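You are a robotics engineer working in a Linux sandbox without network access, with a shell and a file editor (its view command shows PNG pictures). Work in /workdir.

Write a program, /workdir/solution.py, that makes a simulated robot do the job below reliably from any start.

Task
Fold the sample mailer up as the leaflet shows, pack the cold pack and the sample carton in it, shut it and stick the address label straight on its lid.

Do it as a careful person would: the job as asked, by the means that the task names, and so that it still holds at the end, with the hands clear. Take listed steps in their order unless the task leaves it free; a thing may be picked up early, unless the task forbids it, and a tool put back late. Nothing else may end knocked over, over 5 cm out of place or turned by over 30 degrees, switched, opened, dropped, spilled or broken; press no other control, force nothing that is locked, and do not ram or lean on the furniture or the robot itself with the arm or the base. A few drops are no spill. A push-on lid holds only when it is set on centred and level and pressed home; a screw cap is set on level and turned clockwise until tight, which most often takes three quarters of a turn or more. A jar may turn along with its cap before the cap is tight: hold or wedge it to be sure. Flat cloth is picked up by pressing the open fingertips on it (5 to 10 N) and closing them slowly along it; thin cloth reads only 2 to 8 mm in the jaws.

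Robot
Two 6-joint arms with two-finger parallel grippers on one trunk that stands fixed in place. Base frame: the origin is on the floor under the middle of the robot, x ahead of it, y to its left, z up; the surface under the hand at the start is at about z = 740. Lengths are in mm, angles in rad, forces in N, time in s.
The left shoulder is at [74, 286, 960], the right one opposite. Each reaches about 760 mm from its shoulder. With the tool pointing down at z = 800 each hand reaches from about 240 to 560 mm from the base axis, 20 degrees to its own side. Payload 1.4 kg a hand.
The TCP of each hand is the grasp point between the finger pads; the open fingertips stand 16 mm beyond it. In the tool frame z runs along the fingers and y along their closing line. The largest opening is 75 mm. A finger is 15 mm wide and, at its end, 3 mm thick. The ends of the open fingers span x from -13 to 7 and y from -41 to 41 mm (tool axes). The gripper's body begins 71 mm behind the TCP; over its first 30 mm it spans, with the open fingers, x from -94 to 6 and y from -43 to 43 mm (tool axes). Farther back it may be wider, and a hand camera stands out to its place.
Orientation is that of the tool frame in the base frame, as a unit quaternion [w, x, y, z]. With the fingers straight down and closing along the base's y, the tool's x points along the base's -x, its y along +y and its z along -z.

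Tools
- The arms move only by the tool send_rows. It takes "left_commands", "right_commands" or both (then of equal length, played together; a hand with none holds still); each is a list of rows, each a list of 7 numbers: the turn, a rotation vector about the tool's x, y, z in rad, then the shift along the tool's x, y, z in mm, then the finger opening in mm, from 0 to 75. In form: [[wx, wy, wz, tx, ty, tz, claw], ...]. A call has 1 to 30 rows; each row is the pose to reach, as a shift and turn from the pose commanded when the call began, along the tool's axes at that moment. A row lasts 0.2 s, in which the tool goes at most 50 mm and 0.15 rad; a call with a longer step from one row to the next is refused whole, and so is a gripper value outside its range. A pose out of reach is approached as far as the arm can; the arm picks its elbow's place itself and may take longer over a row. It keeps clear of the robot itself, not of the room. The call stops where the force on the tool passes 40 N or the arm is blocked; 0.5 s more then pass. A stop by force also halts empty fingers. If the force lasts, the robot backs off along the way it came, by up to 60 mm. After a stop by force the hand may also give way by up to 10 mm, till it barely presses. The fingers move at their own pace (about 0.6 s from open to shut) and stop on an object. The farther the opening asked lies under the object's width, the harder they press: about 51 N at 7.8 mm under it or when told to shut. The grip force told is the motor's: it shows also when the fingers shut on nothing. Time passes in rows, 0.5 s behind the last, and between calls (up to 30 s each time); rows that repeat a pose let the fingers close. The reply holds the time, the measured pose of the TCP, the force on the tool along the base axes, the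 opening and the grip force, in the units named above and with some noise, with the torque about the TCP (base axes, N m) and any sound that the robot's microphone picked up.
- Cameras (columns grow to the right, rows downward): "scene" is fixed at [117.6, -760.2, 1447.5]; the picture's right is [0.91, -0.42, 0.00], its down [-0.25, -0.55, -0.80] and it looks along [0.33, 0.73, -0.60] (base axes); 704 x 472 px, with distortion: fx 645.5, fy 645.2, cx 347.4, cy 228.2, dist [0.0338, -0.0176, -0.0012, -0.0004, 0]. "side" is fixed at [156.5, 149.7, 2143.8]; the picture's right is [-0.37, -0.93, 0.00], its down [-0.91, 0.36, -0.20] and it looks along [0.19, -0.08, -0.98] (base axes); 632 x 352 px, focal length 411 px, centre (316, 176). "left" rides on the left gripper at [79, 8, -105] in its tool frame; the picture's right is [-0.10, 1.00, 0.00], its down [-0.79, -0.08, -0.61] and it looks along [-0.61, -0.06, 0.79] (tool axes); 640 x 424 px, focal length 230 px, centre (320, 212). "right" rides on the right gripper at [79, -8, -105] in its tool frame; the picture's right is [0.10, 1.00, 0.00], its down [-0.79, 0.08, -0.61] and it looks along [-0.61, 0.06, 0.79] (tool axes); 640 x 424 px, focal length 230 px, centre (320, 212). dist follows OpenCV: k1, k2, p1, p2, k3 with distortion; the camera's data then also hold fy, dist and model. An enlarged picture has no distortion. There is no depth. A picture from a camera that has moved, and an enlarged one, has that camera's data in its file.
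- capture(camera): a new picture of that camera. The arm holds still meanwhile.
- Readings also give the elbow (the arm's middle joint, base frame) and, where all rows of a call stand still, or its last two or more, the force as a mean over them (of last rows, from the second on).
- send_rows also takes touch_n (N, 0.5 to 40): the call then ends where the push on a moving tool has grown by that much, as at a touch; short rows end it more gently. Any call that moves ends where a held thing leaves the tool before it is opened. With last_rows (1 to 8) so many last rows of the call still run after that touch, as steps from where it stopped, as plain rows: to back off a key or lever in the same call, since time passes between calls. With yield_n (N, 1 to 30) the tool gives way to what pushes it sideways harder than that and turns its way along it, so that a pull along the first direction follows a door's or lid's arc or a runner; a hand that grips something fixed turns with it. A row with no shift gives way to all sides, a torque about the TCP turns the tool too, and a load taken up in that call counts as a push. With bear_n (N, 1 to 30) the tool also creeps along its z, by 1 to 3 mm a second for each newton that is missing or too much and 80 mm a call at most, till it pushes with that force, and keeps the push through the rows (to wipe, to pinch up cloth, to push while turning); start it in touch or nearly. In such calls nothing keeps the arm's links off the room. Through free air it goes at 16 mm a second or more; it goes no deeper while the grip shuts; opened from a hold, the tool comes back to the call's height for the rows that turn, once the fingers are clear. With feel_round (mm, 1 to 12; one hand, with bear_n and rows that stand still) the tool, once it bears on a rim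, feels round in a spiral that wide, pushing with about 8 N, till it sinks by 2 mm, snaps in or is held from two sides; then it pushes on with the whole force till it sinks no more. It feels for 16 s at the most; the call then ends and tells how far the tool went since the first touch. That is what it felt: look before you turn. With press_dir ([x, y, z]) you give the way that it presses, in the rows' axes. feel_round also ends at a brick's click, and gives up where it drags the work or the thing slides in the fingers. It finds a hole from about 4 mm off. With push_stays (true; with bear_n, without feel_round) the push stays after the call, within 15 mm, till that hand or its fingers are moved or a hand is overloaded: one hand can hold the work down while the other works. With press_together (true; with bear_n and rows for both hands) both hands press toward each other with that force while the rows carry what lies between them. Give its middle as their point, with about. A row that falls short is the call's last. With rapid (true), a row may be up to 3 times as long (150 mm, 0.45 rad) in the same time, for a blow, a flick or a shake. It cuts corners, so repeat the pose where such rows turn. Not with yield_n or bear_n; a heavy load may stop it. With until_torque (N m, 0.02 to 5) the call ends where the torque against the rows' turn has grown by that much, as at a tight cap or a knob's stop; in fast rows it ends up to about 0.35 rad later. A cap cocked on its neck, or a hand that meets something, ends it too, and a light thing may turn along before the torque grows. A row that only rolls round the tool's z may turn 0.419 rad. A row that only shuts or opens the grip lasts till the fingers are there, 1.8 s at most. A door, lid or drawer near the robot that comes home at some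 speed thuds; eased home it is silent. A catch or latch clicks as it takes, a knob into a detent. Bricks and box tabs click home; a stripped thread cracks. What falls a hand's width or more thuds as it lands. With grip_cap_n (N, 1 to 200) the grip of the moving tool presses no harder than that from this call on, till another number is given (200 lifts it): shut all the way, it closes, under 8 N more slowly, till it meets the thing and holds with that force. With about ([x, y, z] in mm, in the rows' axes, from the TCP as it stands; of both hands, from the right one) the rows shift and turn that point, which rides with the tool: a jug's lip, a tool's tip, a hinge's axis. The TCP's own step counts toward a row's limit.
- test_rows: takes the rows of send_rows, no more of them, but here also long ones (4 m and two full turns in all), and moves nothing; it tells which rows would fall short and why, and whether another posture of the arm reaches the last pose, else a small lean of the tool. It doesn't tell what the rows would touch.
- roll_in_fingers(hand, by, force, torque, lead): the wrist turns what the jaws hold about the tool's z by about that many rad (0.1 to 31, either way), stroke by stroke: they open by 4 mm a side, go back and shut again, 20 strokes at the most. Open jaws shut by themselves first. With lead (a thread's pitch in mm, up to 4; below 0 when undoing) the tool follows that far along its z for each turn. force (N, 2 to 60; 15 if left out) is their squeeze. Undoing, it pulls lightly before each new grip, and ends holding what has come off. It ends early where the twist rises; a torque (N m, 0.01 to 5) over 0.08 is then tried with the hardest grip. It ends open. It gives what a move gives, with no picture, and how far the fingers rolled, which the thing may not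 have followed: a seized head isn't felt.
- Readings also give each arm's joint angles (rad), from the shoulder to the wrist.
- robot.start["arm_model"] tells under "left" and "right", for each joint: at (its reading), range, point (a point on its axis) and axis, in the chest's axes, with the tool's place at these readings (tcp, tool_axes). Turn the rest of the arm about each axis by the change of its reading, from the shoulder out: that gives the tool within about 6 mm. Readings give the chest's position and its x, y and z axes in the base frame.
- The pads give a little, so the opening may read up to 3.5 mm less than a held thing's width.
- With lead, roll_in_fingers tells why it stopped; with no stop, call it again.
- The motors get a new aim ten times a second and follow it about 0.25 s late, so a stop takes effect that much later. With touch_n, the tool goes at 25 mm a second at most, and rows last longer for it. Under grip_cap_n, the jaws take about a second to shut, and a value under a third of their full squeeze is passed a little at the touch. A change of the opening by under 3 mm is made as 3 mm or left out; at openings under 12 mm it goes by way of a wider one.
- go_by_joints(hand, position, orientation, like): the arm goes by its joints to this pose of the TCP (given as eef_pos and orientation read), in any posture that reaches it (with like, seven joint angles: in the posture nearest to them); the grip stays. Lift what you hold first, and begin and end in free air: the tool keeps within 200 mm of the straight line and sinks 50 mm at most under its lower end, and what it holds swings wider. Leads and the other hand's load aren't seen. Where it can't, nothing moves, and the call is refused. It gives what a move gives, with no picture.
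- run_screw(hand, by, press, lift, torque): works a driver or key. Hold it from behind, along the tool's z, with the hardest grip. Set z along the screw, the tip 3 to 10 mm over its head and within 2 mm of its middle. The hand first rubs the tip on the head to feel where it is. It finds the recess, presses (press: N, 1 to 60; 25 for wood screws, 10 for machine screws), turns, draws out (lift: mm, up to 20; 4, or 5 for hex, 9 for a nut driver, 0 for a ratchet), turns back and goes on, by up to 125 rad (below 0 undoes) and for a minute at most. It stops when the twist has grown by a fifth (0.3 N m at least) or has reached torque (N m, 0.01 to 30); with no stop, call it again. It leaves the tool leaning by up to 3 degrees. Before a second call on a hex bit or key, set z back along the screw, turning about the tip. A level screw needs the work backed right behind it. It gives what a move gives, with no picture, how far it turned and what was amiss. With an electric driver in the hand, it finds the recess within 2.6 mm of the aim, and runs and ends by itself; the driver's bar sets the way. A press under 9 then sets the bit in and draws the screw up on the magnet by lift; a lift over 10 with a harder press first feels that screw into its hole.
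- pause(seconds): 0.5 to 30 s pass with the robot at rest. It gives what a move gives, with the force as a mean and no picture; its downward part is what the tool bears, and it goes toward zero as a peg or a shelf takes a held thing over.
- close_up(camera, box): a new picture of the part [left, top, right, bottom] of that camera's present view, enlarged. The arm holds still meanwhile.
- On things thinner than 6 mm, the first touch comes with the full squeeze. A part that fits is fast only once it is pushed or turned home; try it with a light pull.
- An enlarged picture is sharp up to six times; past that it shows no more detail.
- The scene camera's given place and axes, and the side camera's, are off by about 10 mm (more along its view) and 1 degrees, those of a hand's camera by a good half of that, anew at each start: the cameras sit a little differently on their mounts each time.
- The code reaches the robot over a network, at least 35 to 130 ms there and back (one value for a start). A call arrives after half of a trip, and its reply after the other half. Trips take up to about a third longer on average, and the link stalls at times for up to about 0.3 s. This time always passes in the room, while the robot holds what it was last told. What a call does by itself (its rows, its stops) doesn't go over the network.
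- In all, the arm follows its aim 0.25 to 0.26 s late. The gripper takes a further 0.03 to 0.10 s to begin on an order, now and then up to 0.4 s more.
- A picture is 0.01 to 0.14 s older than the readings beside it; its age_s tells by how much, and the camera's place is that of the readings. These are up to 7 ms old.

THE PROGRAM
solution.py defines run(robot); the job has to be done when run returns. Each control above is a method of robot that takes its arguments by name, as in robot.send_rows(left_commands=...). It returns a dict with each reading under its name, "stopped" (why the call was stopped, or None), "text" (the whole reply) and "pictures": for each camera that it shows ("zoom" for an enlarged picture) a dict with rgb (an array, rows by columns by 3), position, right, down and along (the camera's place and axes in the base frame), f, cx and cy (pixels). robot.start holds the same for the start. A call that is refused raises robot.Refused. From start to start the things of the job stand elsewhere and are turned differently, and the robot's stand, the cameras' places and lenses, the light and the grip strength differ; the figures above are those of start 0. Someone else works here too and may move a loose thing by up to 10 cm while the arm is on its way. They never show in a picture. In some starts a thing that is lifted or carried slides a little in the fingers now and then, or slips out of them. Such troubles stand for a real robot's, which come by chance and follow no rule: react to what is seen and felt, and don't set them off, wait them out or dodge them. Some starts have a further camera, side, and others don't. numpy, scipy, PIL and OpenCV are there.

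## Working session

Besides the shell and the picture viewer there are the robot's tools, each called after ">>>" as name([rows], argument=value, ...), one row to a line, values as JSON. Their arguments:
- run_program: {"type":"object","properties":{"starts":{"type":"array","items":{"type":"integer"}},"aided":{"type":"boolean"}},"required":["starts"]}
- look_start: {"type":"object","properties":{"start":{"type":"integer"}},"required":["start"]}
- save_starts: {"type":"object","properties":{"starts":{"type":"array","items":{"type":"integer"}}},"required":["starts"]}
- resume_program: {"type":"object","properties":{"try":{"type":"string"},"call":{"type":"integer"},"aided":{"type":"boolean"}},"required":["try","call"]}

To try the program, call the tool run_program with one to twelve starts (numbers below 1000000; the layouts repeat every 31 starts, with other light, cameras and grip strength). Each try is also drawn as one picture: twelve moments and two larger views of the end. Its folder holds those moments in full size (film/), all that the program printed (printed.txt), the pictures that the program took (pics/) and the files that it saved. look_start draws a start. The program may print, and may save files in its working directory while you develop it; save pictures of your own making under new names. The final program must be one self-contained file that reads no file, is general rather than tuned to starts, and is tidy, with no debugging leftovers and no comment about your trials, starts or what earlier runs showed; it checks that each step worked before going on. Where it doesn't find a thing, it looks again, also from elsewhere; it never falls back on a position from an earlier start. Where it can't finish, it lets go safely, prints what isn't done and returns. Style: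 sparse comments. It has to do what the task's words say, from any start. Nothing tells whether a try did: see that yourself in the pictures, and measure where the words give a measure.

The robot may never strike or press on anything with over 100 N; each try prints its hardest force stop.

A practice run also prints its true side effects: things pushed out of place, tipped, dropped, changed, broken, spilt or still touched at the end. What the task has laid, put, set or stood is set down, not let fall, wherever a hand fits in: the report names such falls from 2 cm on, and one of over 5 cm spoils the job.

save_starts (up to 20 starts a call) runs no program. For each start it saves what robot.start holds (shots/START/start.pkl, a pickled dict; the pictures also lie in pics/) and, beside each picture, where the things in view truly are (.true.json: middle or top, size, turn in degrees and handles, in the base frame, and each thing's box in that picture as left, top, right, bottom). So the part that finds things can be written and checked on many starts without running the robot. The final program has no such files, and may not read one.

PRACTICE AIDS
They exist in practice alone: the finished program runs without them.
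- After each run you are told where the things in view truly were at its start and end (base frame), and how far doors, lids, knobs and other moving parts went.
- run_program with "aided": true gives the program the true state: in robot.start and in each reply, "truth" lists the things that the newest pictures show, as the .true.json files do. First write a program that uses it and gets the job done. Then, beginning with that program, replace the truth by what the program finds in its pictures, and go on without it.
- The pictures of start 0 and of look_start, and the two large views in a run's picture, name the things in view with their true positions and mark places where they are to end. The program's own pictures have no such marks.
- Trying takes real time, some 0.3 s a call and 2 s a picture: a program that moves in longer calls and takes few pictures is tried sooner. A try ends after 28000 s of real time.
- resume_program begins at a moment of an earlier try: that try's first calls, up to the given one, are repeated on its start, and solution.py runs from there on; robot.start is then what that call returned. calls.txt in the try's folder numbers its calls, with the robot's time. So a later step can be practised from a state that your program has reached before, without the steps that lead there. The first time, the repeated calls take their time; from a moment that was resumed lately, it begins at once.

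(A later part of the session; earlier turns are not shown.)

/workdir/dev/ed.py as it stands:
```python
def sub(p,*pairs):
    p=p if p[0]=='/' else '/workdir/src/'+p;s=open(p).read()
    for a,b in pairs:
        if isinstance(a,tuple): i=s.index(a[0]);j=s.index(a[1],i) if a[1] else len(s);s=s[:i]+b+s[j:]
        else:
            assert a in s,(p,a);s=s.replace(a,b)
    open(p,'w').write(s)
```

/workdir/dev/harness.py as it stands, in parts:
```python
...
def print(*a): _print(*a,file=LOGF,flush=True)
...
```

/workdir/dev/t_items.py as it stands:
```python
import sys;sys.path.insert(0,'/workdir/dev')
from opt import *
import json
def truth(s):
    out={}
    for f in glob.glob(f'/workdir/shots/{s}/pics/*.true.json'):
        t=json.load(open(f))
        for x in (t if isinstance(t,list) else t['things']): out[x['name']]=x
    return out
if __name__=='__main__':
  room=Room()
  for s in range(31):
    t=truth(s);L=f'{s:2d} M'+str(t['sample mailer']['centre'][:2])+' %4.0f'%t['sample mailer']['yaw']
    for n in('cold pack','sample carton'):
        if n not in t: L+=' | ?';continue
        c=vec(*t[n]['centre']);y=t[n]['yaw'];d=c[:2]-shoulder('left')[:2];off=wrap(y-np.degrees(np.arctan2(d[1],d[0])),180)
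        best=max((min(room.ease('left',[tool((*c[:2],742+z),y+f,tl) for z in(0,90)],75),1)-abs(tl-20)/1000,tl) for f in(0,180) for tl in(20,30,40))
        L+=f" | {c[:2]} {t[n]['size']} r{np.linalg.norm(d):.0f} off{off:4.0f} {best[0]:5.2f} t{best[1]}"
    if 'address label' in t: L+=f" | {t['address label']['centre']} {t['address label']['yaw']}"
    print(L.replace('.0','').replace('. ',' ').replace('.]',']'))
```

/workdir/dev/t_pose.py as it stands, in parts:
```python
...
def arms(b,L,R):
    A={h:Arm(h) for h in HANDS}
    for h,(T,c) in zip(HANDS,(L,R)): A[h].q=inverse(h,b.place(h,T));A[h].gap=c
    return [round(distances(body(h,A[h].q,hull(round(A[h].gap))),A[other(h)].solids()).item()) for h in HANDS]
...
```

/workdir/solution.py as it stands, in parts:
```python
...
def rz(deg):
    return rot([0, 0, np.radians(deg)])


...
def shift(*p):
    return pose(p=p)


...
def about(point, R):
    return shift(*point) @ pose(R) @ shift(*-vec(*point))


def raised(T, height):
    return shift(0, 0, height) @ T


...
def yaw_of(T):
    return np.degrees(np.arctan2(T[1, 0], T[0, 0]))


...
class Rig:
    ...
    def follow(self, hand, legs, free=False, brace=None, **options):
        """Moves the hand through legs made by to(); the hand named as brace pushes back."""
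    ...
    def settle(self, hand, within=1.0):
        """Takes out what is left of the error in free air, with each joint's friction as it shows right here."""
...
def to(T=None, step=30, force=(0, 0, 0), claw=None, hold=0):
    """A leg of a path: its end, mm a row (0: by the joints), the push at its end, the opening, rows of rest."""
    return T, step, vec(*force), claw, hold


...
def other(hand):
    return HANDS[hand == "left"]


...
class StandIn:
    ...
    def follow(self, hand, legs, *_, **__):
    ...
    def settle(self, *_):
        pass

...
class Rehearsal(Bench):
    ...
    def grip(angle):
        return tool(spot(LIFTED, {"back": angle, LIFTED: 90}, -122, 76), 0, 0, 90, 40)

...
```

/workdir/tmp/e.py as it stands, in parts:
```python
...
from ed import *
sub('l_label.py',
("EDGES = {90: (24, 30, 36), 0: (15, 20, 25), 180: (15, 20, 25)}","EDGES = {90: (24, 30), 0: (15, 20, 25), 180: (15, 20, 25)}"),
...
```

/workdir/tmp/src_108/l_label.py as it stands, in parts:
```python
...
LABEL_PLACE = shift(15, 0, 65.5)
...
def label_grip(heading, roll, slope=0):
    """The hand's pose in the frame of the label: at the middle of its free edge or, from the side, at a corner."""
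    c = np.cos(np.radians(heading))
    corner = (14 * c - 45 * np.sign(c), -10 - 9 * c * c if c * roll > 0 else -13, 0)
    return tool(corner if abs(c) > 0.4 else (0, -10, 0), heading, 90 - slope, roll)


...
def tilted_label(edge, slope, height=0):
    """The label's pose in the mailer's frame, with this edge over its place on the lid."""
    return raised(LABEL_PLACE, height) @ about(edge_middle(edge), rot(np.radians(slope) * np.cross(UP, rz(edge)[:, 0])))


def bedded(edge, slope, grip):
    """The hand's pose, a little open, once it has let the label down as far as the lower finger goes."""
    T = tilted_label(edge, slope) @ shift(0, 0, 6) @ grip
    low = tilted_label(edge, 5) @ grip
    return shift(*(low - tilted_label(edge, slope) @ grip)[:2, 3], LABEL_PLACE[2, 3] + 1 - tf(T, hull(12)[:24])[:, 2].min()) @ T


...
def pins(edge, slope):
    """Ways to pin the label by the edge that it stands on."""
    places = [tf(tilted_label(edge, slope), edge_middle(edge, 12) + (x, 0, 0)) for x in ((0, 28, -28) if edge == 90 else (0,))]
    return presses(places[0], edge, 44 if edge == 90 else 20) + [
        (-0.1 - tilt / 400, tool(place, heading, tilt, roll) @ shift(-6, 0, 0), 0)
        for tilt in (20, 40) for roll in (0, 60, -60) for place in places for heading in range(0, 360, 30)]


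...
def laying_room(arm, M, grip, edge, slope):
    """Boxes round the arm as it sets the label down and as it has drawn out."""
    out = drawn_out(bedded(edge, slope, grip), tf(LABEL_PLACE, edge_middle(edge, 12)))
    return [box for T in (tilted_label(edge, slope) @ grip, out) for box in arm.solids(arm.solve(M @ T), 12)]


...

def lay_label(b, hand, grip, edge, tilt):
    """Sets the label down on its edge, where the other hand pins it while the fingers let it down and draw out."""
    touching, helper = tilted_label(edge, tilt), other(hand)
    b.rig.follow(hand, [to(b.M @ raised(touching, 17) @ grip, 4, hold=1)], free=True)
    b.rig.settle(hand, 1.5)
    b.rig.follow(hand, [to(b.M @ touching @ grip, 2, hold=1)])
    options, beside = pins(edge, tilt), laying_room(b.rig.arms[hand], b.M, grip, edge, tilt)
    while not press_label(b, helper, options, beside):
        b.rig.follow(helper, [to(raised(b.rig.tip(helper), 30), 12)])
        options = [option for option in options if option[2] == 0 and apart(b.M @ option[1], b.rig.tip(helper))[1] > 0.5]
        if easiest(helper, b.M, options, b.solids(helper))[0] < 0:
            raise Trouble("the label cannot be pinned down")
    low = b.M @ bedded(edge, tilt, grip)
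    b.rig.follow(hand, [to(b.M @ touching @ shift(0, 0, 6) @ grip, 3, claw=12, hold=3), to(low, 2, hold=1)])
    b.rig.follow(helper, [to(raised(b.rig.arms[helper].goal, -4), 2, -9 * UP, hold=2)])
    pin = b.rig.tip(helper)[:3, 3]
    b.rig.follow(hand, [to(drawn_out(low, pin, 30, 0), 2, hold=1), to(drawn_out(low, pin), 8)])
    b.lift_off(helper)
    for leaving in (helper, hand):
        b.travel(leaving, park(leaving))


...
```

View /workdir/tmp/m1.png

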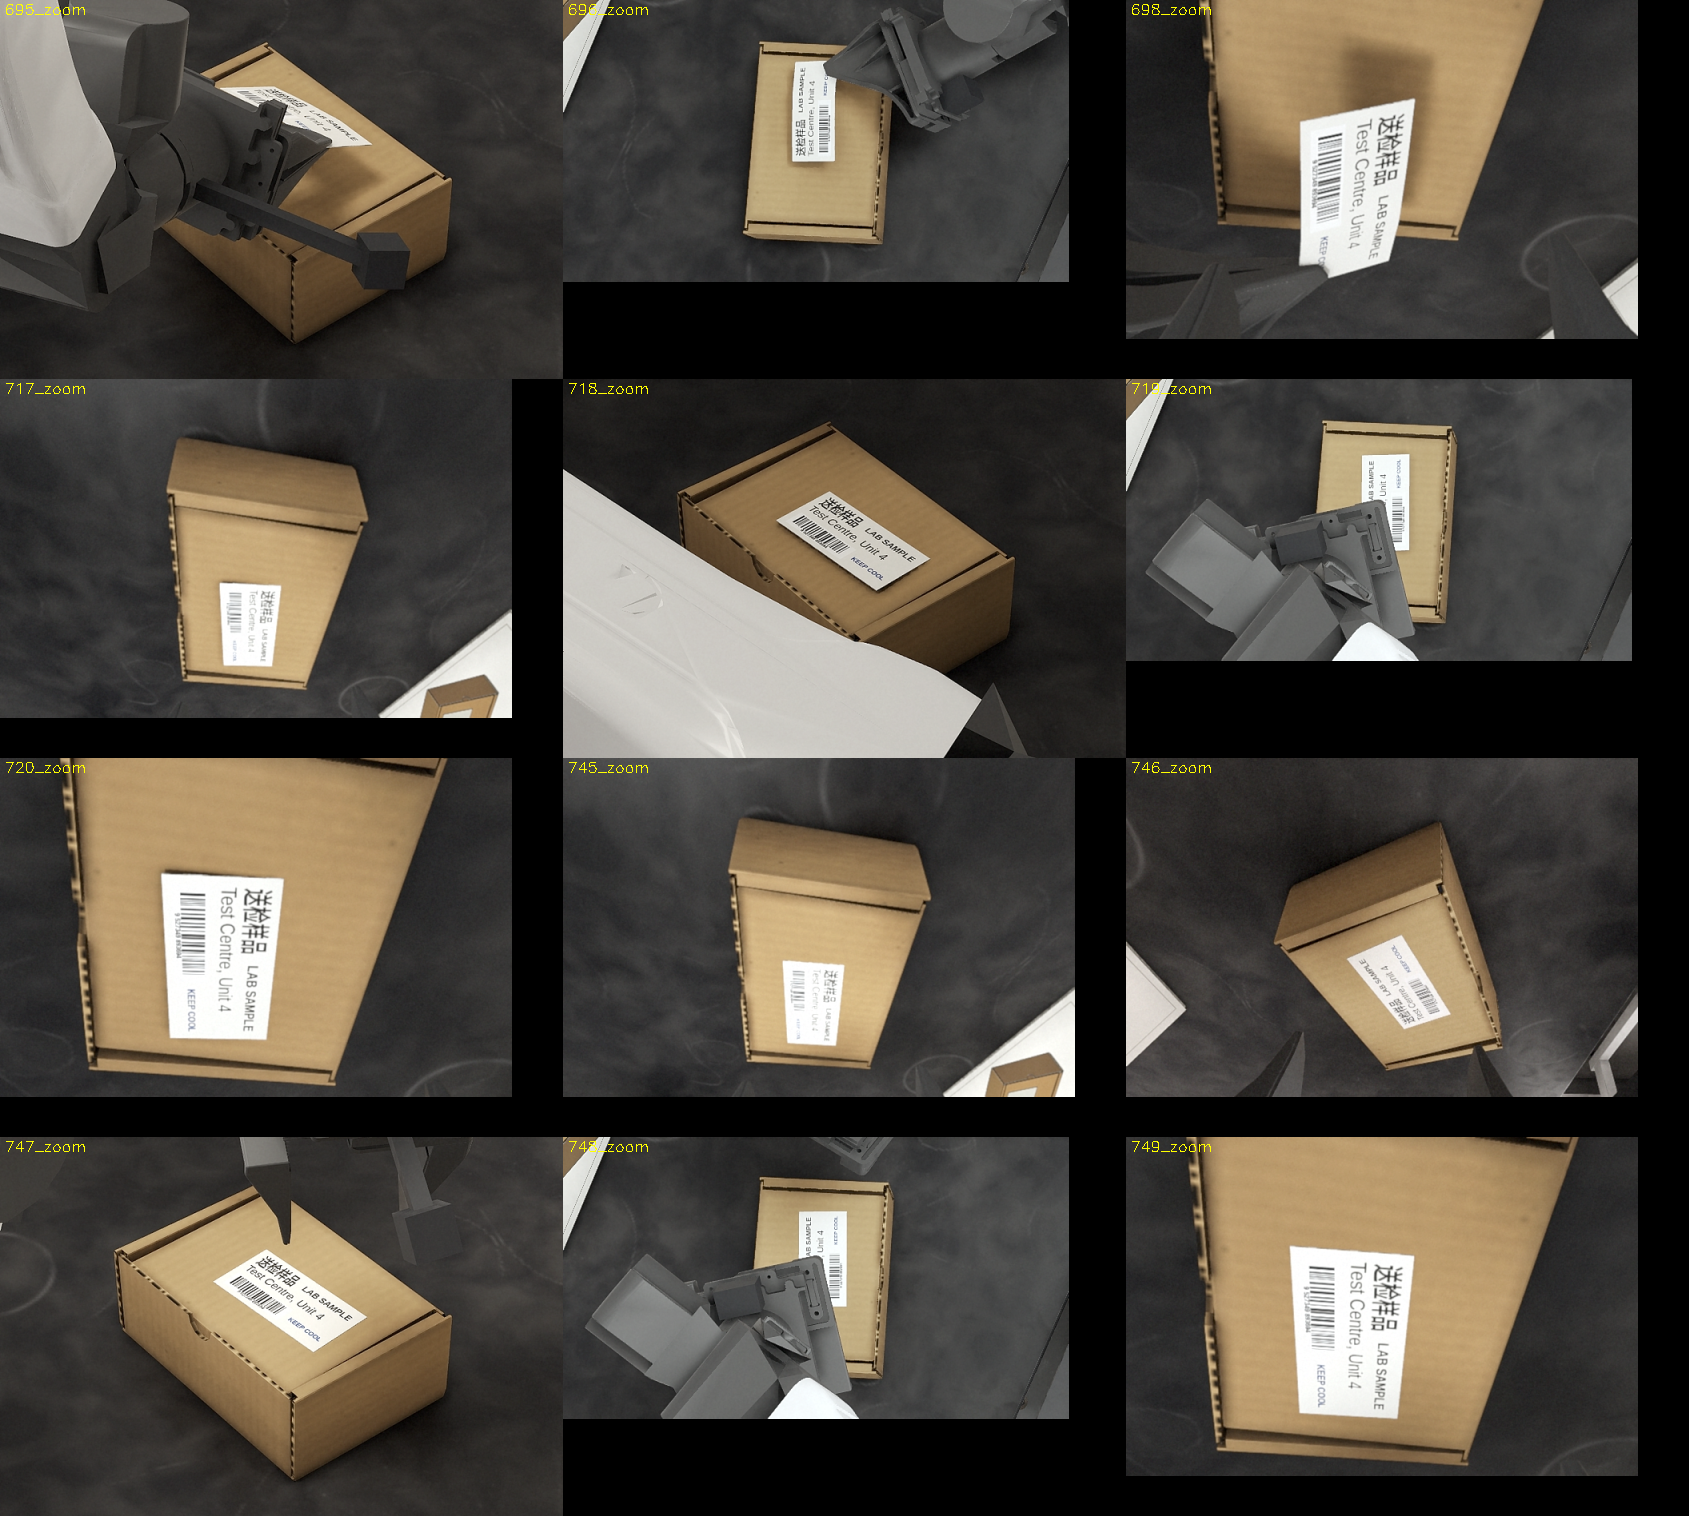

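```bash
cd /workdir; cat dev/t_lab.py; cat dev/labl.sh; grep -n 'def \|FLAGS' dev/harness.py | head -60
```

```text
import sys;sys.path.insert(0,'/workdir/dev')
from rooms import *
S6=dict(enumerate([(380,70,-80),(380,70,-80),(388,120,-77),(380,90,-80),(388,100,-77),(365,40,-87),(395,90,-77),(372,160,-77),(380,100,-80),(380,140,-80),(380,70,-80),(365,40,-87),(380,130,-87),(410,130,-87),(380,80,-80),(380,130,-80),(380,130,-80),(380,70,-80),(358,30,-90),(380,110,-80),(380,110,-80),(395,140,-74),(380,80,-80),(380,110,-80),(380,100,-80),(380,110,-80),(425,80,-80),(380,110,-80),(380,110,-80),(380,70,-80),(380,110,-80)]))
def one(s):
    b=bench(s);b.angles=dict.fromkeys(CREASES,90.);b.M=flat(*S6[s])
    for g in GOODS: del b.room.blocks[g]
    b.approach=b.do=b.look=lambda *a,**k:None
    t0=time.time();w=takings(b);n=0
    while n<3 and turn_mailer(b,w): n+=1
    p=plan_label(b,b.M,w);tk=[x[0] for x in w if x[1:]==p[1]][0]
    return ' '.join(map(str,(s,n,b.M[:2,3].round(),round(yaw_of(b.M)),'%.2f take %.2f best %.2f'%(p[0],tk,w[0][0]),p[1:],'%.1fs'%(time.time()-t0))))
if __name__=='__main__':
    from multiprocessing import Pool
    for o in Pool(2).imap(one,list(map(int,sys.argv[1:])) or range(31)): print(o,flush=True)
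#!/bin/bash
sed -n '/fit_held/,$p' /workdir/runs/$1/log.txt | sed -E 's/ dq.*//; s/  +/ /g' | cut -c1-150
7:def print(*a): _print(*a,file=LOGF,flush=True)
8:def flag(*a): print('!!',*a);NOTES.append('[%d] '%ROBOT.n+' '.join(map(str,a)))
10:    def __init__(s,robot,n=0): s._r=robot;s.n=n;s.start=robot.start;s.Refused=robot.Refused;s.truth={};s.last={};s.pics=0
11:    def shot(s,tag):
13:    def __getattr__(s,k):
14:        def f(**a):
28:def stack(n=2):
35:    def persistent_id(s,o):
38:def checkpoint(name,b):
43:def short(c): return {'front':'FW','back':'BW','lid':'LID','tuck':'TK'}.get(c) or ''.join(w[0].upper() for w in c.split())
44:def true_state(t):
56:def fmt(T): return '(%.0f %.0f %.1f)'%(*T[:2,3],yaw_of(T))
57:def fmt1(T): return '(%.1f %.1f %.1f)'%(*T[:2,3],yaw_of(T))
58:def angs(A): return ' '.join(f'{short(c)}{A[c]:.0f}' for c in CREASES if c in A and abs(A[c])>1.5)
59:def wh(b,h,tag=''): print(' ',tag,h,'goal',b.goal(h)[:3,3],'is',b.tip(h)[:3,3],'F',b.axes(h).T@b.rig.reply[h+'_wrist_force'],'gap',b.rig.arms[h].gap)
60:def snap(b,tag='',cam='scene',room=60):
64:def logged(step,args):
74:def fit_mailer(views,M0,A0,loose,far=False):
77:    if 'keep' in FLAGS:
82:        if 'quiet' not in FLAGS: flag('look',stack(1),'%.2f'%share,fmt1(D),' '.join(f'{short(c)}{d:+.0f}' for c,d in bad.items()))
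83:    if 'truth' in FLAGS: return M if TM is None else TM,{**A0,**TA},1
86:def calibrate(b,count):
91:def sighting(view,name,near=None):
99:def traced(name,after=None):
101:    def g(b,*a):
110:def run(robot):
115:            def persistent_load(s,p): return ROBOT if p=='robot' else globals()[p[4:]]
124:            if k0<=k<int(FLAGS.get('stop',99)):
130:        if 'stop' not in FLAGS: withdraw(b)
141:def do(b,hand,legs,*a,**k):
143:    if not isinstance(b,Rehearsal) and any(x and x in FLAGS.get('trace','').split(',') for x in stack(3).split('<')):
144:        n=ROBOT.n;v=b.rig.zoom(FLAGS.get('cam','scene'),np.vstack([mailer_points(b.M,b.angles)+d for d in 20*np.vstack([np.eye(3),-np.eye(3)[:2]])]))
151:def follow(rig,hand,legs,*a,**k):
156:        if 'lab' in FLAGS and any(x in stack(4) for x in('lay_label','peel_label')) and ROBOT.n>0 and not k.get('free'):
163:def settle(rig,hand,*a):
169:def fit_held(view,tip,grip):
```

```bash
cd /workdir; for r in runs/107_start*; do echo "== $r"; dev/labl.sh $(basename $r) 2>/dev/null | cut -c1-200 | head -14; done 2>&1 | head -190
```

```text
== runs/107_start34
 fit_held 697 (1.5 7.7 -0.8) true (2.6 8.3 -1.2) tilt 27
 m698 lay_label r [-42 -24 109] lag [-2 0 -1] F [0 0 0] g0
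 m701 settle 3 [ 0.5 -2.2 -1. ] [ 0.2 -3. -1.7]
 m702 lay_label r [-42 -24 92] lag [-2 0 -3] F [0 0 0] g0
 label 703 [13.7 1.8 81. ] -0.4 tilt 23
 m704 press_label l [-15 0 106] lag [-1 0 6] F [0 0 0] g20
 m705 press_label l [-15 0 80] lag [-1 1 2] F [0 0 0] g20
 m707 settle 2 [0.3 1.2 1.6] [-0.2 1.5 0.1]
 m708 press_label l [-15 0 71] lag [1 2 5] F [ 0 0 -9] g20
 label 709 [14.9 2.5 81. ] -1.4 tilt 34
 m710 lay_label r [-44 -24 76] lag [-3 1 -3] F [0 0 0] g12
 label 711 [18.1 2.8 71. ] -0.4 tilt 13
 m712 lay_label l [-15 0 67] lag [1 2 2] F [ 0 0 -9] g20
 label 713 [18.1 2.8 72. ] -0.4 tilt 12
== runs/107_start36
 fit_held 681 (-0.8 2.2 1.1) true (-0.4 2.0 0.9) tilt 34
 m682 lay_label r [-41 -20 116] lag [1 0 1] F [0 0 0] g0
 m685 settle 3 [-0.1 1.2 1. ] [ 1.9 -0.4 0.5]
 m686 lay_label r [-41 -20 99] lag [-1 0 -2] F [0 0 0] g0
 label 687 [10.9 -0.8 86. ] -0.0 tilt 30
 m688 press_label l [-15 0 107] lag [2 2 0] F [0 0 0] g20
 m689 press_label l [-15 0 81] lag [-1 -2 -1] F [0 0 0] g20
 m690 settle 1 [-2. 0.5 -1.5] [ 1.3 -0.6 0.8]
 m691 press_label l [-15 0 72] lag [1 3 7] F [ 0 0 -9] g20
 label 692 [11.9 -0.9 85. ] -1.0 tilt 44
 m693 lay_label r [-45 -20 76] lag [-2 1 -1] F [0 0 0] g12
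 label 694 [16.9 -0.2 72. ] 1.0 tilt 14
 m695 lay_label l [-15 0 68] lag [1 3 4] F [ 0 0 -9] g20
 label 696 [16.9 -0.2 72. ] 1.0 tilt 14
== runs/107_start40
 fit_held 715 (-3.4 1.4 0.6) true (-1.9 -1.0 2.9) tilt 26
 m716 lay_label l [ 56 -11 97] lag [2 0 2] F [0 0 0] g0
 m719 settle 3 [-0.1 -1.6 2.3] [ 0.4 -0.6 1.6]
 m720 lay_label l [ 56 -11 80] lag [-4 -2 -1] F [0 0 0] g0
 label 721 [20.8 3.2 77. ] 0.1 tilt 24
 m722 press_label r [ 10 16 106] lag [-1 -1 -4] F [0 0 0] g0
 m723 press_label r [10 16 80] lag [ 0 -1 0] F [0 0 0] g0
 m723 settle 0 [-1.3 -0.2 -0.5] [-1.3 -0.2 -0.5]
 m724 press_label r [10 16 71] lag [1 2 5] F [ 0 0 -9] g0
 label 725 [22. 2.4 76. ] 4.1 tilt 25
 m726 lay_label l [ 56 -12 77] lag [1 1 1] F [0 0 0] g12
 label 727 [25.1 1.9 74. ] 3.1 tilt 22
 m728 lay_label r [10 16 67] lag [5 2 7] F [ 0 0 -9] g0
 label 729 [25.1 1.9 74. ] 3.1 tilt 22
== runs/107_start45
 fit_held 643 (1.0 2.5 0.8) true (0.9 2.7 0.2) tilt 32
 m644 lay_label r [-41 -17 116] lag [ 1 -1 -1] F [0 0 0] g0
 m645 settle 1 [-1.4 0.9 -1.4] [-0.9 -0.1 -0.3]
 m646 lay_label r [-41 -17 99] lag [ 0 -1 -1] F [0 0 0] g0
 label 647 [11.7 1. 85. ] -1.1 tilt 28
 m648 press_label l [-15 0 107] lag [ 0 -1 1] F [0 0 0] g20
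 m649 press_label l [-15 0 81] lag [ 0 -2 -2] F [0 0 0] g20
 m650 settle 1 [-1.9 -0.2 -1.9] [-0. -1.2 0.7]
 m651 press_label l [-15 0 72] lag [3 3 6] F [ 0 0 -9] g20
 label 652 [11.7 1. 85. ] -2.1 tilt 44
 m653 lay_label r [-46 -17 77] lag [-2 1 -1] F [0 0 0] g12
 label 654 [16.8 0.9 72. ] -0.1 tilt 14
 m655 lay_label l [-15 0 68] lag [3 3 3] F [ 0 0 -9] g20
 label 656 [16.8 0.9 72. ] -0.1 tilt 14
== runs/107_start47
 fit_held 673 (3.9 1.1 -0.6) true (2.7 0.5 -0.2) tilt 33
 m674 lay_label l [-13 -19 117] lag [-1 -1 -1] F [0 0 0] g0
 m675 settle 1 [-1.3 1.1 -1.2] [-0.2 -1.4 -0.4]
 m676 lay_label l [-13 -19 100] lag [ 1 1 -1] F [0 0 0] g0
 label 677 [16.6 -2.1 86. ] 0.6 tilt 30
 m678 press_label r [-45 0 107] lag [ 1 -1 3] F [0 0 0] g20
 m679 press_label r [-45 0 81] lag [ 0 -3 -3] F [0 0 0] g20
 m682 settle 3 [-3.4 -0.7 -3. ] [ 2.2 -0.8 0.3]
 m683 press_label r [-45 0 72] lag [-2 1 7] F [ 0 0 -9] g20
 label 684 [15.6 -1.9 85. ] 0.6 tilt 43
 m685 lay_label l [-18 -19 76] lag [ 0 -4 -2] F [0 0 0] g12
 label 686 [ 9.5 -1.8 73. ] -0.4 tilt 12
 m687 lay_label r [-45 0 68] lag [-2 2 4] F [ 0 0 -9] g20
 label 688 [10.5 -2. 73. ] -0.4 tilt 13
== runs/107_start48
 fit_held 718 (2.9 1.7 0.2) true (7.4 1.4 -0.7) tilt 24
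 m719 lay_label r [-12 -9 96] lag [ 1 -2 -2] F [0 0 0] g0
 m720 settle 1 [-2. 0.7 -1.8] [-0.2 -0.7 0.1]
 m721 lay_label r [-12 -9 79] lag [-1 0 0] F [0 0 0] g0
 label 722 [18.2 1.5 75. ] -0.6 tilt 24
 m723 press_label l [-10 16 106] lag [ 2 -3 1] F [0 0 0] g0
 m724 press_label l [-10 16 80] lag [ 1 -3 0] F [0 0 0] g0
 m727 settle 3 [-2.5 -1.1 -0.4] [ 0.8 -0.8 0.5]
 m728 press_label l [-10 16 71] lag [ 1 -1 3] F [ 0 0 -9] g0
 label 729 [17. 0.7 74. ] 0.4 tilt 23
 m730 lay_label r [-12 -9 76] lag [0 1 2] F [0 0 0] g12
 label 731 [15.8 0. 76. ] 5.4 tilt 28
 m732 lay_label l [-10 16 67] lag [2 1 3] F [ 0 0 -9] g0
 label 733 [15.8 0. 76. ] 5.4 tilt 28
== runs/107_start50
 fit_held 660 (-1.2 -2.7 0.0) true (-3.6 -1.4 1.1) tilt 32
 m661 lay_label l [ -9 -15 115] lag [ 0 -2 -1] F [0 0 0] g0
 m664 settle 3 [-2.4 -0.5 -0.9] [-0. 0.2 -1.1]
 m665 lay_label l [ -9 -15 98] lag [0 1 0] F [0 0 0] g0
 label 666 [16.3 0.6 85. ] 1.1 tilt 28
 m667 press_label r [-45 0 107] lag [-1 0 2] F [0 0 0] g20
 m668 press_label r [-45 0 81] lag [-1 -1 -2] F [0 0 0] g20
 m670 settle 2 [-1. -1.3 -2.2] [ 0.4 0.5 -0.5]
 m671 press_label r [-45 0 72] lag [1 2 7] F [ 0 0 -9] g20
 label 672 [15.1 -0.2 84. ] 2.1 tilt 39
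 m673 lay_label l [-13 -15 76] lag [-1 -1 -1] F [0 0 0] g12
 label 674 [11.2 0.7 73. ] 1.1 tilt 15
 m675 lay_label r [-45 0 68] lag [1 1 4] F [ 0 0 -9] g20
 label 676 [11.2 0.7 73. ] 1.1 tilt 15
== runs/107_start54
 fit_held 654 (-1.7 5.4 0.1) true (-3.6 6.4 0.9) tilt 33
 m655 lay_label l [ -9 -23 114] lag [ 0 -1 -2] F [0 0 0] g0
 m656 settle 1 [-1. -0.4 -1.7] [ 0.1 -0.4 0.3]
 m657 lay_label l [ -9 -23 97] lag [0 0 0] F [0 0 0] g0
 label 658 [17.8 -1. 85. ] 0.5 tilt 28
 m659 press_label r [-45 0 107] lag [ 1 -2 3] F [0 0 0] g20
 m660 press_label r [-45 0 81] lag [-1 0 1] F [0 0 0] g20
 m660 settle 0 [ 0. -0.6 0.8] [ 0. -0.6 0.8]
 m661 press_label r [-45 0 72] lag [1 3 7] F [ 0 0 -9] g20
 label 662 [16.6 -1.8 84. ] 0.5 tilt 42
 m663 lay_label l [-13 -23 76] lag [-1 -3 0] F [0 0 0] g12
 label 664 [11.7 -0.7 73. ] -1.5 tilt 15
 m665 lay_label r [-45 0 68] lag [0 3 4] F [ 0 0 -9] g20
 label 666 [11.7 -0.7 73. ] -1.5 tilt 14
== runs/107_start55
 fit_held 801 (-3.4 0.3 0.3) true (-0.4 0.1 -0.7) tilt 23
 m802 lay_label r [-48 -18 103] lag [0 3 2] F [0 0 0] g0
 m805 settle 3 [2.6 0.4 2.1] [-0.3 -0.6 0.3]
 m806 lay_label r [-48 -18 86] lag [ 0 -1 -1] F [0 0 0] g0
 label 807 [18.1 1.2 78. ] -0.3 tilt 19
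 m808 press_label l [-16 0 104] lag [1 1 3] F [0 0 0] g20
 m809 press_label l [-16 0 78] lag [0 0 0] F [0 0 0] g20
 m809 settle 0 [-0.1 -0.3 -0. ] [-0.1 -0.3 -0. ]
 m810 press_label l [-16 0 69] lag [4 5 6] F [ 0 0 -9] g20
 label 811 [18.1 1.2 78. ] -1.3 tilt 28
 m812 lay_label r [-49 -18 76] lag [ 0 -1 -1] F [0 0 0] g12
 label 813 [19.3 2. 72. ] -0.3 tilt 2
 m814 lay_label l [-16 0 65] lag [4 5 3] F [ 0 0 -9] g20
 label 815 [19.3 2. 73. ] -0.3 tilt 2
== runs/107_start56
 fit_held 688 (2.0 0.3 0.5) true (0.3 0.9 0.6) tilt 32
 m689 lay_label l [-12 -17 116] lag [-2 -2 -3] F [0 0 0] g0
 m690 settle 1 [-2.5 1.5 -2.5] [ 0.8 0.3 -0.2]
 m691 lay_label l [-12 -17 99] lag [0 3 0] F [0 0 0] g0
 label 692 [16.9 -3.1 83. ] 0.4 tilt 25
 m693 press_label r [-45 0 107] lag [1 0 2] F [0 0 0] g20
 m694 press_label r [-45 0 81] lag [ 0 -1 -1] F [0 0 0] g20
 m694 settle 0 [-1.4 0.1 -0.6] [-1.4 0.1 -0.6]
 m695 press_label r [-45 0 72] lag [3 1 7] F [ 0 0 -9] g20
 label 696 [16.9 -3.1 83. ] 0.4 tilt 35
 m697 lay_label l [-17 -17 76] lag [-1 -1 0] F [0 0 0] g12
 label 698 [13.1 -1.3 72. ] -1.6 tilt 32
 m699 lay_label r [-45 0 68] lag [4 0 4] F [ 0 0 -9] g20
 label 700 [13.1 -1.3 72. ] -1.6 tilt 32
== runs/107_start58
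 fit_held 664 (-2.3 1.9 0.3) true (-2.6 0.0 1.1) tilt 22
 m665 lay_label r [-47 -19 103] lag [-1 0 2] F [0 0 0] g0
 m668 settle 3 [ 0.1 -1.5 2.5] [ 0.7 -0.4 -1.4]
 m669 lay_label r [-47 -19 86] lag [0 2 4] F [0 0 0] g0
 label 670 [13.4 -2.9 76. ] 0.7 tilt 14
 m671 press_label l [-16 0 104] lag [0 0 1] F [0 0 0] g20
 m672 press_label l [-16 0 78] lag [-3 -1 -2] F [0 0 0] g20
 m673 settle 1 [-1.5 2.7 -1.6] [-0.4 0.2 0.1]
 m674 press_label l [-16 0 69] lag [3 2 5] F [ 0 0 -9] g20
 label 675 [13.7 -2. 76. ] -0.3 tilt 22
 m676 lay_label r [-48 -19 76] lag [0 1 1] F [0 0 0] g12
 label 677 [14.9 -1.3 70. ] 0.7 tilt 2
 m678 lay_label l [-16 0 65] lag [3 2 3] F [ 0 0 -9] g20
 label 679 [14.9 -1.3 70. ] 0.7 tilt 2
== runs/107_start61
 fit_held 633 (-1.1 2.2 -0.3) true (-0.3 2.0 -1.2) tilt 27
 m634 lay_label r [-44 -19 110] lag [-3 4 -2] F [0 0 0] g0
 m637 settle 3 [ 4.2 -1.8 -2.2] [ 1. -1.2 0.5]
 m638 lay_label r [-44 -19 93] lag [-2 -3 -3] F [0 0 0] g0
 label 639 [13.6 3.5 83. ] -1.0 tilt 25
 m640 press_label l [-15 0 106] lag [3 0 0] F [0 0 0] g20
 m641 press_label l [-15 0 80] lag [ 1 -2 -2] F [0 0 0] g20
 m642 settle 1 [-1.7 -1. -1.9] [-0.8 -0.4 -0. ]
 m643 press_label l [-15 0 71] lag [1 2 6] F [ 0 0 -9] g20
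 label 644 [14.9 4.3 81. ] -2.0 tilt 37
 m645 lay_label r [-47 -19 76] lag [-5 1 -3] F [0 0 0] g12
 label 646 [18. 4.5 74. ] 0.0 tilt 12
 m647 lay_label l [-15 0 67] lag [2 2 4] F [ 0 0 -9] g20
 label 648 [17. 4.7 74. ] 0.0 tilt 12
```

```bash
cd /workdir; nproc; time python dev/t_lab.py 2>&1 | tail -35; cat dev/rooms.py | head -40
```

```text
2
0 0 [380.  70.] -80 1.31 take 0.31 best 0.47 (('left', 25, 90, 9), 0, 25) 2.5s
1 0 [380.  70.] -80 1.38 take 0.32 best 0.47 (('right', 155, -90, 9), 180, 20) 2.3s
2 1 [421. 144.] -59 1.22 take 0.29 best 0.42 (('right', 90, -90, 9), 90, 24) 4.2s
3 0 [380.  90.] -80 1.24 take 0.18 best 0.51 (('right', 150, -90, 12), 180, 20) 2.7s
4 1 [405. 113.] -68 1.41 take 0.50 best 0.51 (('right', 95, -90, 3), 90, 24) 6.1s
5 0 [365.  40.] -87 1.44 take 0.42 best 0.42 (('right', 150, -90, 3), 180, 25) 2.6s
6 0 [395.  90.] -77 1.54 take 0.51 best 0.51 (('right', 140, -90, 3), 180, 25) 2.8s
7 1 [389. 173.] -68 1.18 take 0.27 best 0.27 (('right', 105, -90, 9), 90, 24) 4.2s
8 0 [380. 100.] -80 0.92 take 0.10 best 0.18 (('right', 110, -90, 15), 90, 24) 2.2s
9 1 [415. 162.] -62 1.40 take 0.46 best 0.51 (('right', 110, 90, 3), 90, 24) 13.0s
10 0 [380.  70.] -80 1.35 take 0.29 best 0.37 (('right', 155, -90, 9), 180, 20) 2.3s
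11 1 [402.  57.] -69 1.38 take 0.47 best 0.47 (('right', 115, -90, 3), 90, 24) 4.6s
12 0 [380. 130.] -87 1.37 take 0.38 best 0.51 (('left', 35, 90, 6), 0, 25) 7.4s
13 0 [410. 130.] -87 1.44 take 0.38 best 0.51 (('right', 155, -90, 6), 180, 20) 3.7s
14 0 [380.  80.] -80 1.30 take 0.30 best 0.51 (('left', 25, 90, 9), 0, 25) 2.6s
15 0 [380. 130.] -80 1.39 take 0.39 best 0.47 (('left', 25, 90, 3), 0, 25) 2.6s
16 0 [380. 130.] -80 1.49 take 0.49 best 0.51 (('left', 25, 90, 3), 0, 25) 1.9s
17 0 [380.  70.] -80 1.25 take 0.47 best 0.47 (('right', 110, -90, 3), 90, 24) 3.1s
18 0 [358.  30.] -90 1.21 take 0.21 best 0.21 (('right', 155, -90, 12), 180, 25) 4.8s
19 0 [380. 110.] -80 1.38 take 0.38 best 0.48 (('left', 25, 90, 6), 0, 25) 2.4s
20 1 [398. 122.] -71 0.46 take -0.51 best -0.51 (('right', 125, -90, 27), 180, 25) 4.4s
21 0 [395. 140.] -74 1.39 take 0.39 best 0.39 (('left', 25, 90, 6), 0, 25) 3.1s
22 0 [380.  80.] -80 1.40 take 0.37 best 0.49 (('right', 145, -90, 6), 180, 25) 2.7s
23 0 [380. 110.] -80 1.36 take 0.36 best 0.50 (('left', 25, 90, 6), 0, 25) 2.6s
24 0 [380. 100.] -80 1.34 take 0.28 best 0.51 (('right', 155, -90, 9), 180, 20) 3.2s
25 0 [380. 110.] -80 1.50 take 0.50 best 0.51 (('left', 25, 90, 3), 0, 25) 2.1s
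26 0 [425.  80.] -80 1.36 take 0.37 best 0.49 (('left', 30, 90, 3), 0, 25) 2.9s
27 0 [380. 110.] -80 1.46 take 0.40 best 0.51 (('right', 155, -90, 6), 180, 20) 2.5s
28 0 [380. 110.] -80 1.49 take 0.49 best 0.50 (('left', 25, 90, 3), 0, 25) 2.6s
29 0 [380.  70.] -80 1.46 take 0.40 best 0.46 (('right', 155, -90, 6), 180, 20) 2.4s
30 0 [380. 110.] -80 1.36 take 0.30 best 0.51 (('right', 150, -90, 9), 180, 20) 3.0s
import sys,time;sys.path.insert(0,'/workdir/dev')
from t_items import *
import pickle,os
def rooms():
    if not os.path.exists('/workdir/tmp/rooms.pkl'):
        R={}
        for s in range(31):
            st=pickle.load(open(f'/workdir/shots/{s}/start.pkl','rb'));t=truth(s);b=Bench(type('R',(),{'start':st}))
            V=list(b.rig.lenses.values())
            R[s]=dict(leaflet=find_leaflet(V)[1],edge=find_table_edge(V)[1],**{n:flat(*t[n]['centre'][:2],t[n]['yaw']) for n in list(THINGS)+['sample mailer']})
        pickle.dump(R,open('/workdir/tmp/rooms.pkl','wb'))
    return pickle.load(open('/workdir/tmp/rooms.pkl','rb'))
def bench(s):
    r=rooms()[s];st=pickle.load(open(f'/workdir/shots/{s}/start.pkl','rb'));b=Bench(type('R',(),{'start':st}))
    b.room.blocks['leaflet']=Block(r['leaflet']@shift(150,0,0),(150,240),260);b.room.edge=r['edge']
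    for n in THINGS: note(b,n,r[n])
    b.M=r['sample mailer'];return b
if __name__=='__main__':
    import PIL.Image,PIL.ImageDraw as D
    im=PIL.Image.new('RGB',(8*230,4*270),'white');d=D.Draw(im)
    for s in range(31):
        b=bench(s);ox,oy=s%8*230,s//8*270
        f=lambda P:[(ox+115-p[1]/5.6,oy+230-p[0]/4.2) for p in P]
        f=lambda P:[(ox+115-p[1]/5,oy+230-p[0]/5) for p in P]
        for n,k in b.room.blocks.items():
            d.polygon(f(tf(k.place,np.pad(rectangle(-1,1,-1,1)*k.half,((0,0),(0,1))))),outline='blue')
        d.polygon(f(tf(b.things[LABEL],corners_of(LABEL)[1::2])),outline='red')
        d.polygon(f(tf(flat(400,40,-90),np.pad(OUTLINE,((0,0),(0,1))))),outline='orange')
        d.line(f(tf(b.room.edge,[(0,-500,0),(0,500,0)])),fill='gray');d.text((ox+5,oy+5),str(s),fill='black')
        print(s,'label',b.things[LABEL][:2,3].round(),round(yaw_of(b.things[LABEL])),'leaflet',rooms()[s]['leaflet'][:2,3].round(),round(yaw_of(rooms()[s]['leaflet'])),'edge',b.room.edge[:2,3].round(),round(yaw_of(b.room.edge)))
    im.save('/workdir/tmp/m.png')
real	0m57.067s
user	1m49.764s
sys	0m0.198s
```

```bash
cd /workdir; cat > tmp/e2.py <<'E'
import sys; sys.path.insert(0,'/workdir/dev')
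from ed import sub
sub('l_label.py',
('''def lay_label(b, hand, grip, edge, tilt):
''','''def counter_turn(edge, grip):
    """On its long edge the label slews toward the fingers' heading as it is let down; this turn makes up for that."""
    heading = np.degrees(np.arctan2(grip[1, 2], grip[0, 2]))
    return about(LABEL_PLACE[:3, 3], rz(np.clip((75 - heading) / 17, -2.5, 2.5) if edge == 90 else 0))


def lay_label(b, hand, grip, edge, tilt):
'''),
('''    touching, helper = tilted_label(edge, tilt), other(hand)
    b.rig.follow(hand, [to(b.M @ raised(touching, 17) @ grip, 4, hold=1)], free=True)
    b.rig.settle(hand, 1.5)
    b.rig.follow(hand, [to(b.M @ touching @ grip, 2, hold=1)])
    options, beside = pins(edge, tilt), laying_room(b.rig.arms[hand], b.M, grip, edge, tilt)
''','''    M, touching, helper = b.M @ counter_turn(edge, grip), tilted_label(edge, tilt), other(hand)
    b.rig.follow(hand, [to(M @ raised(touching, 17) @ grip, 4, hold=1)], free=True)
    b.rig.settle(hand, 1.5)
    b.rig.follow(hand, [to(M @ touching @ grip, 2, hold=1)])
    options, beside = pins(edge, tilt), laying_room(b.rig.arms[hand], M, grip, edge, tilt)
'''),
('''    low = b.M @ bedded(edge, tilt, grip)
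    b.rig.follow(hand, [to(b.M @ touching @ shift(0, 0, 6) @ grip''','''    low = M @ bedded(edge, tilt, grip)
    b.rig.follow(hand, [to(M @ touching @ shift(0, 0, 6) @ grip'''))
E
python tmp/e2.py; python dev/build.py; python - <<'E'
import sys;sys.path.insert(0,'/workdir')
from solution import *
for h,r in ((90,-90),(95,-90),(110,-90),(110,90),(125,-90),(60,90),(155,-90)):
    print(h,r,round(yaw_of(counter_turn(90,label_grip(h,r))),1),yaw_of(counter_turn(180,label_grip(h,r))))
E
rm -rf tmp/src_109; cp -r src tmp/src_109; cp solution.py tmp/solution_109.py
```

```text
90 -90 -0.9 0.0
95 -90 -1.2 0.0
110 -90 -2.1 0.0
110 90 -2.1 0.0
125 -90 -2.5 0.0
60 90 0.9 0.0
155 -90 -2.5 0.0
```

>>> run_program(starts=[126,128,131,132,133,135,110,144,94,96,98,99], aided=false)

```text
start 126: the program ran to its end; ended at 1280 s after 670 calls; force stops 0; side effects: none; picture: runs/109_start126/film.png
truly, at the start (base frame, mm): sample mailer middle [453.0, 106.0, 741.0], turned -95.0 degrees; cold pack middle [661.0, 385.0, 749.0], turned 107.0 degrees; sample mailer inside top [457.0, 106.0, 743.0], turned -95.0 degrees; sample carton middle [370.0, 441.0, 749.0], turned -147.0 degrees; address label middle [457.0, -328.0, 816.0], turned -52.0 degrees; sample mailer left front ear middle [373.0, 224.0, 741.0], turned to -0.0 degrees (shut 90.0, open 0.0); sample mailer left wall top middle [466.0, 260.0, 741.0], turned to 0.0 degrees (shut 90.0, open 0.0); sample mailer left outer wall middle [463.0, 226.0, 741.0], turned to -0.0 degrees (shut 90.0, open 0.0); sample mailer right front ear middle [355.0, 3.0, 741.0], turned to -0.0 degrees (shut 90.0, open 0.0); sample mailer left inner wall middle [469.0, 295.0, 741.0], turned to 0.0 degrees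 (shut 90.0, open 0.0); sample mailer front wall middle [363.0, 113.0, 741.0], turned to 0.0 degrees (shut 90.0, open 0.0); sample mailer right wall top middle [440.0, -48.0, 741.0], turned to 0.0 degrees (shut 90.0, open 0.0); sample mailer right inner wall middle [438.0, -82.0, 741.0], turned to 0.0 degrees (shut 90.0, open 0.0); sample mailer right outer wall middle [443.0, -14.0, 741.0], turned to -0.0 degrees (shut 90.0, open 0.0); sample mailer left back ear middle [551.0, 210.0, 741.0], turned to 0.0 degrees (shut 90.0, open 0.0); sample mailer back wall middle [544.0, 99.0, 741.0], turned to -0.0 degrees (shut 90.0, open 0.0)
truly, at the end (base frame, mm): sample mailer middle [397.0, 110.0, 741.0], turned -73.0 degrees; cold pack middle [409.0, 77.0, 752.0], turned -163.0 degrees; sample mailer inside top [401.0, 112.0, 743.0], turned -73.0 degrees; sample carton middle [392.0, 139.0, 752.0], turned -164.0 degrees; address label middle [406.0, 88.0, 804.0], turned -74.0 degrees; sample mailer left wall top middle [373.0, 192.0, 805.0], turned to 90.2 degrees (shut 90.0, open 0.0); sample mailer left front ear middle [341.0, 182.0, 772.0], turned to 89.5 degrees (shut 90.0, open 0.0); sample mailer left outer wall middle [372.0, 195.0, 773.0], turned to 89.6 degrees (shut 90.0, open 0.0); sample mailer left inner wall middle [374.0, 188.0, 773.0], turned to 89.1 degrees (shut 90.0, open 0.0); sample mailer left back ear middle [404.0, 201.0, 771.0], turned to 89.5 degrees (shut 90.0, open 0.0); sample mailer left lid wing middle [377.0, 179.0, 779.0], turned to 103.1 degrees (shut 90.0, open 0.0); label feeder middle [502.0, -290.0, 777.0], turned -54.0 degrees; sample mailer lid middle [398.0, 111.0, 802.0], turned to 91.2 degrees (shut 90.0, open 0.0); sample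 mailer front wall middle [340.0, 93.0, 773.0], turned to 89.3 degrees (shut 90.0, open 0.0); sample mailer tuck flap middle [343.0, 94.0, 772.0], turned to 88.4 degrees (shut 90.0, open 0.0); sample mailer back wall middle [453.0, 127.0, 773.0], turned to 91.1 degrees (shut 90.0, open 0.0)
truly, parts that move: sample mailer left front ear turns from 90 (shut) to 0 (open) degrees: -0 at the start, -0 to 172 on the way, 89.5 at the end; sample mailer left wall top turns from 90 (shut) to 0 (open) degrees: 0 at the start, 0 to 98.3 on the way, 90.2 at the end; sample mailer left outer wall turns from 90 (shut) to 0 (open) degrees: -0 at the start, -7.3 to 90.6 on the way, 89.6 at the end; sample mailer right front ear turns from 90 (shut) to 0 (open) degrees: -0 at the start, -0 to 172 on the way, 89.6 at the end; sample mailer left inner wall turns from 90 (shut) to 0 (open) degrees: 0 at the start, 0 to 104.7 on the way, 89.1 at the end; sample mailer front wall turns from 90 (shut) to 0 (open) degrees: 0 at the start, 0 to 90.7 on the way, 89.3 at the end; sample mailer right wall top turns from 90 (shut) to 0 (open) degrees: 0 at the start, -0.3 to 99.4 on the way, 89.8 at the end; sample mailer right inner wall turns from 90 (shut) to 0 (open) degrees: 0 at the start, 0 to 111.2 on the way, 89.6 at the end

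start 128: the program ran to its end; ended at 921 s after 483 calls; force stops 0; side effects: none; picture: runs/109_start128/film.png
truly, at the start (base frame, mm): sample mailer middle [474.0, 64.0, 741.0], turned 138.0 degrees; cold pack middle [613.0, 269.0, 749.0], turned -15.0 degrees; sample mailer inside top [471.0, 61.0, 743.0], turned 138.0 degrees; sample carton middle [504.0, 356.0, 749.0], turned 10.0 degrees; address label middle [655.0, -391.0, 816.0], turned -56.0 degrees; sample mailer right lid wing middle [279.0, -4.0, 741.0], turned to 0.0 degrees (shut 90.0, open 0.0); sample mailer tuck flap middle [299.0, -134.0, 741.0], turned to -0.0 degrees (shut 90.0, open 0.0); sample mailer lid middle [355.0, -70.0, 741.0], turned to -0.0 degrees (shut 90.0, open 0.0); sample mailer right back ear middle [332.0, 71.0, 741.0], turned to 0.0 degrees (shut 90.0, open 0.0); sample mailer back wall middle [414.0, -4.0, 741.0], turned to -0.0 degrees (shut 90.0, open 0.0); sample mailer left lid wing middle [430.0, -137.0, 741.0], turned to 0.0 degrees (shut 90.0, open 0.0); sample mailer left back ear middle [498.0, -77.0, 741.0], turned to 0.0 degrees (shut 90.0, open 0.0); sample mailer right outer wall middle [384.0, 143.0, 741.0], turned to -0.0 degrees (shut 90.0, open 0.0); sample mailer right wall top middle [358.0, 167.0, 741.0], turned to 0.0 degrees (shut 90.0, open 0.0); sample mailer right inner wall middle [333.0, 189.0, 741.0], turned to 0.0 degrees (shut 90.0, open 0.0); sample mailer left outer wall middle [564.0, -16.0, 741.0], turned to -0.0 degrees (shut 90.0, open 0.0)
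truly, at the end (base frame, mm): sample mailer middle [420.0, 20.0, 741.0], turned -90.0 degrees; cold pack middle [625.0, 423.0, 749.0], turned 1.0 degrees; sample mailer inside top [424.0, 20.0, 743.0], turned -90.0 degrees; sample carton middle [503.0, 411.0, 749.0], turned 16.0 degrees; address label middle [655.0, -391.0, 816.0], turned -56.0 degrees; sample mailer right inner wall middle [420.0, -170.0, 742.0], turned to 0.2 degrees (shut 90.0, open 0.0); sample mailer right wall top middle [420.0, -135.0, 742.0], turned to -0.2 degrees (shut 90.0, open 0.0); sample mailer left front ear middle [383.0, 104.0, 775.0], turned to 89.9 degrees (shut 90.0, open 0.0); sample mailer left wall top middle [420.0, 105.0, 805.0], turned to 74.7 degrees (shut 90.0, open 0.0); sample mailer left lid wing middle [492.0, 120.0, 862.0], turned to 1.3 degrees (shut 90.0, open 0.0)
truly, parts that move: sample mailer right lid wing turns from 90 (shut) to 0 (open) degrees: 0 at the start, -3.2 to 0.3 on the way, -1.2 at the end; sample mailer tuck flap turns from 90 (shut) to 0 (open) degrees: -0 at the start, -0 to -0 on the way, 0 at the end; sample mailer lid turns from 90 (shut) to 0 (open) degrees: -0 at the start, -0.2 to 0.8 on the way, 0.1 at the end; sample mailer right back ear turns from 90 (shut) to 0 (open) degrees: 0 at the start, -40.7 to 172 on the way, 90.2 at the end; sample mailer back wall turns from 90 (shut) to 0 (open) degrees: -0 at the start, -4 to 151.1 on the way, 83.6 at the end; sample mailer left lid wing turns from 90 (shut) to 0 (open) degrees: 0 at the start, 0 to 1.5 on the way, 1.3 at the end; sample mailer left back ear turns from 90 (shut) to 0 (open) degrees: 0 at the start, -37.9 to 172 on the way, 89.5 at the end; sample mailer right outer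 wall turns from 90 (shut) to 0 (open) degrees: -0 at the start, -0 to 5.6 on the way, 0.3 at the end
Stopped: the mailer could not be held down. Not done: rolling the side walls in; packing; folding the lid's flaps; shutting the lid; sticking the label on.

start 131: the program ran to its end; ended at 1394 s after 734 calls; force stops 0; side effects: none; picture: runs/109_start131/film.png
truly, at the start (base frame, mm): sample mailer middle [344.0, 135.0, 741.0], turned -82.0 degrees; cold pack middle [612.0, 365.0, 749.0], turned -84.0 degrees; sample mailer inside top [348.0, 135.0, 743.0], turned -82.0 degrees; sample carton middle [564.0, 526.0, 749.0], turned -21.0 degrees; address label middle [425.0, -259.0, 816.0], turned -57.0 degrees; sample mailer right front ear middle [273.0, 12.0, 741.0], turned to -0.0 degrees (shut 90.0, open 0.0); sample mailer right outer wall middle [362.0, 16.0, 741.0], turned to -0.0 degrees (shut 90.0, open 0.0); sample mailer right wall top middle [367.0, -18.0, 741.0], turned to 0.0 degrees (shut 90.0, open 0.0); sample mailer right inner wall middle [372.0, -52.0, 741.0], turned to 0.0 degrees (shut 90.0, open 0.0); sample mailer front wall middle [255.0, 122.0, 741.0], turned to 0.0 degrees (shut 90.0, open 0.0); sample mailer left wall top middle [322.0, 288.0, 741.0], turned to 0.0 degrees (shut 90.0, open 0.0); sample mailer left outer wall middle [327.0, 254.0, 741.0], turned to -0.0 degrees (shut 90.0, open 0.0); sample mailer left inner wall middle [317.0, 322.0, 741.0], turned to 0.0 degrees (shut 90.0, open 0.0); sample mailer left front ear middle [240.0, 232.0, 741.0], turned to -0.0 degrees (shut 90.0, open 0.0); sample mailer right back ear middle [449.0, 38.0, 741.0], turned to 0.0 degrees (shut 90.0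, open 0.0); sample mailer left back ear middle [416.0, 258.0, 741.0], turned to 0.0 degrees (shut 90.0, open 0.0)
truly, at the end (base frame, mm): sample mailer middle [402.0, 149.0, 741.0], turned -72.0 degrees; cold pack middle [419.0, 112.0, 752.0], turned 18.0 degrees; sample mailer inside top [406.0, 150.0, 743.0], turned -72.0 degrees; sample carton middle [394.0, 177.0, 752.0], turned 18.0 degrees; address label middle [407.0, 131.0, 804.0], turned -72.0 degrees; sample mailer left wall top middle [375.0, 230.0, 805.0], turned to 89.7 degrees (shut 90.0, open 0.0); sample mailer left front ear middle [344.0, 220.0, 772.0], turned to 89.5 degrees (shut 90.0, open 0.0); sample mailer left outer wall middle [374.0, 233.0, 773.0], turned to 89.6 degrees (shut 90.0, open 0.0); sample mailer left inner wall middle [376.0, 226.0, 774.0], turned to 89.7 degrees (shut 90.0, open 0.0); sample mailer left back ear middle [406.0, 240.0, 771.0], turned to 89.5 degrees (shut 90.0, open 0.0); sample mailer left lid wing middle [380.0, 217.0, 779.0], turned to 103.2 degrees (shut 90.0, open 0.0); sample mailer lid middle [402.0, 149.0, 802.0], turned to 91.2 degrees (shut 90.0, open 0.0); label feeder middle [477.0, -226.0, 777.0], turned -57.0 degrees; sample mailer front wall middle [346.0, 130.0, 773.0], turned to 89.3 degrees (shut 90.0, open 0.0); sample mailer tuck flap middle [348.0, 131.0, 772.0], turned to 88.3 degrees (shut 90.0, open 0.0); sample mailer back wall middle [457.0, 167.0, 773.0], turned to 91.0 degrees (shut 90.0, open 0.0)
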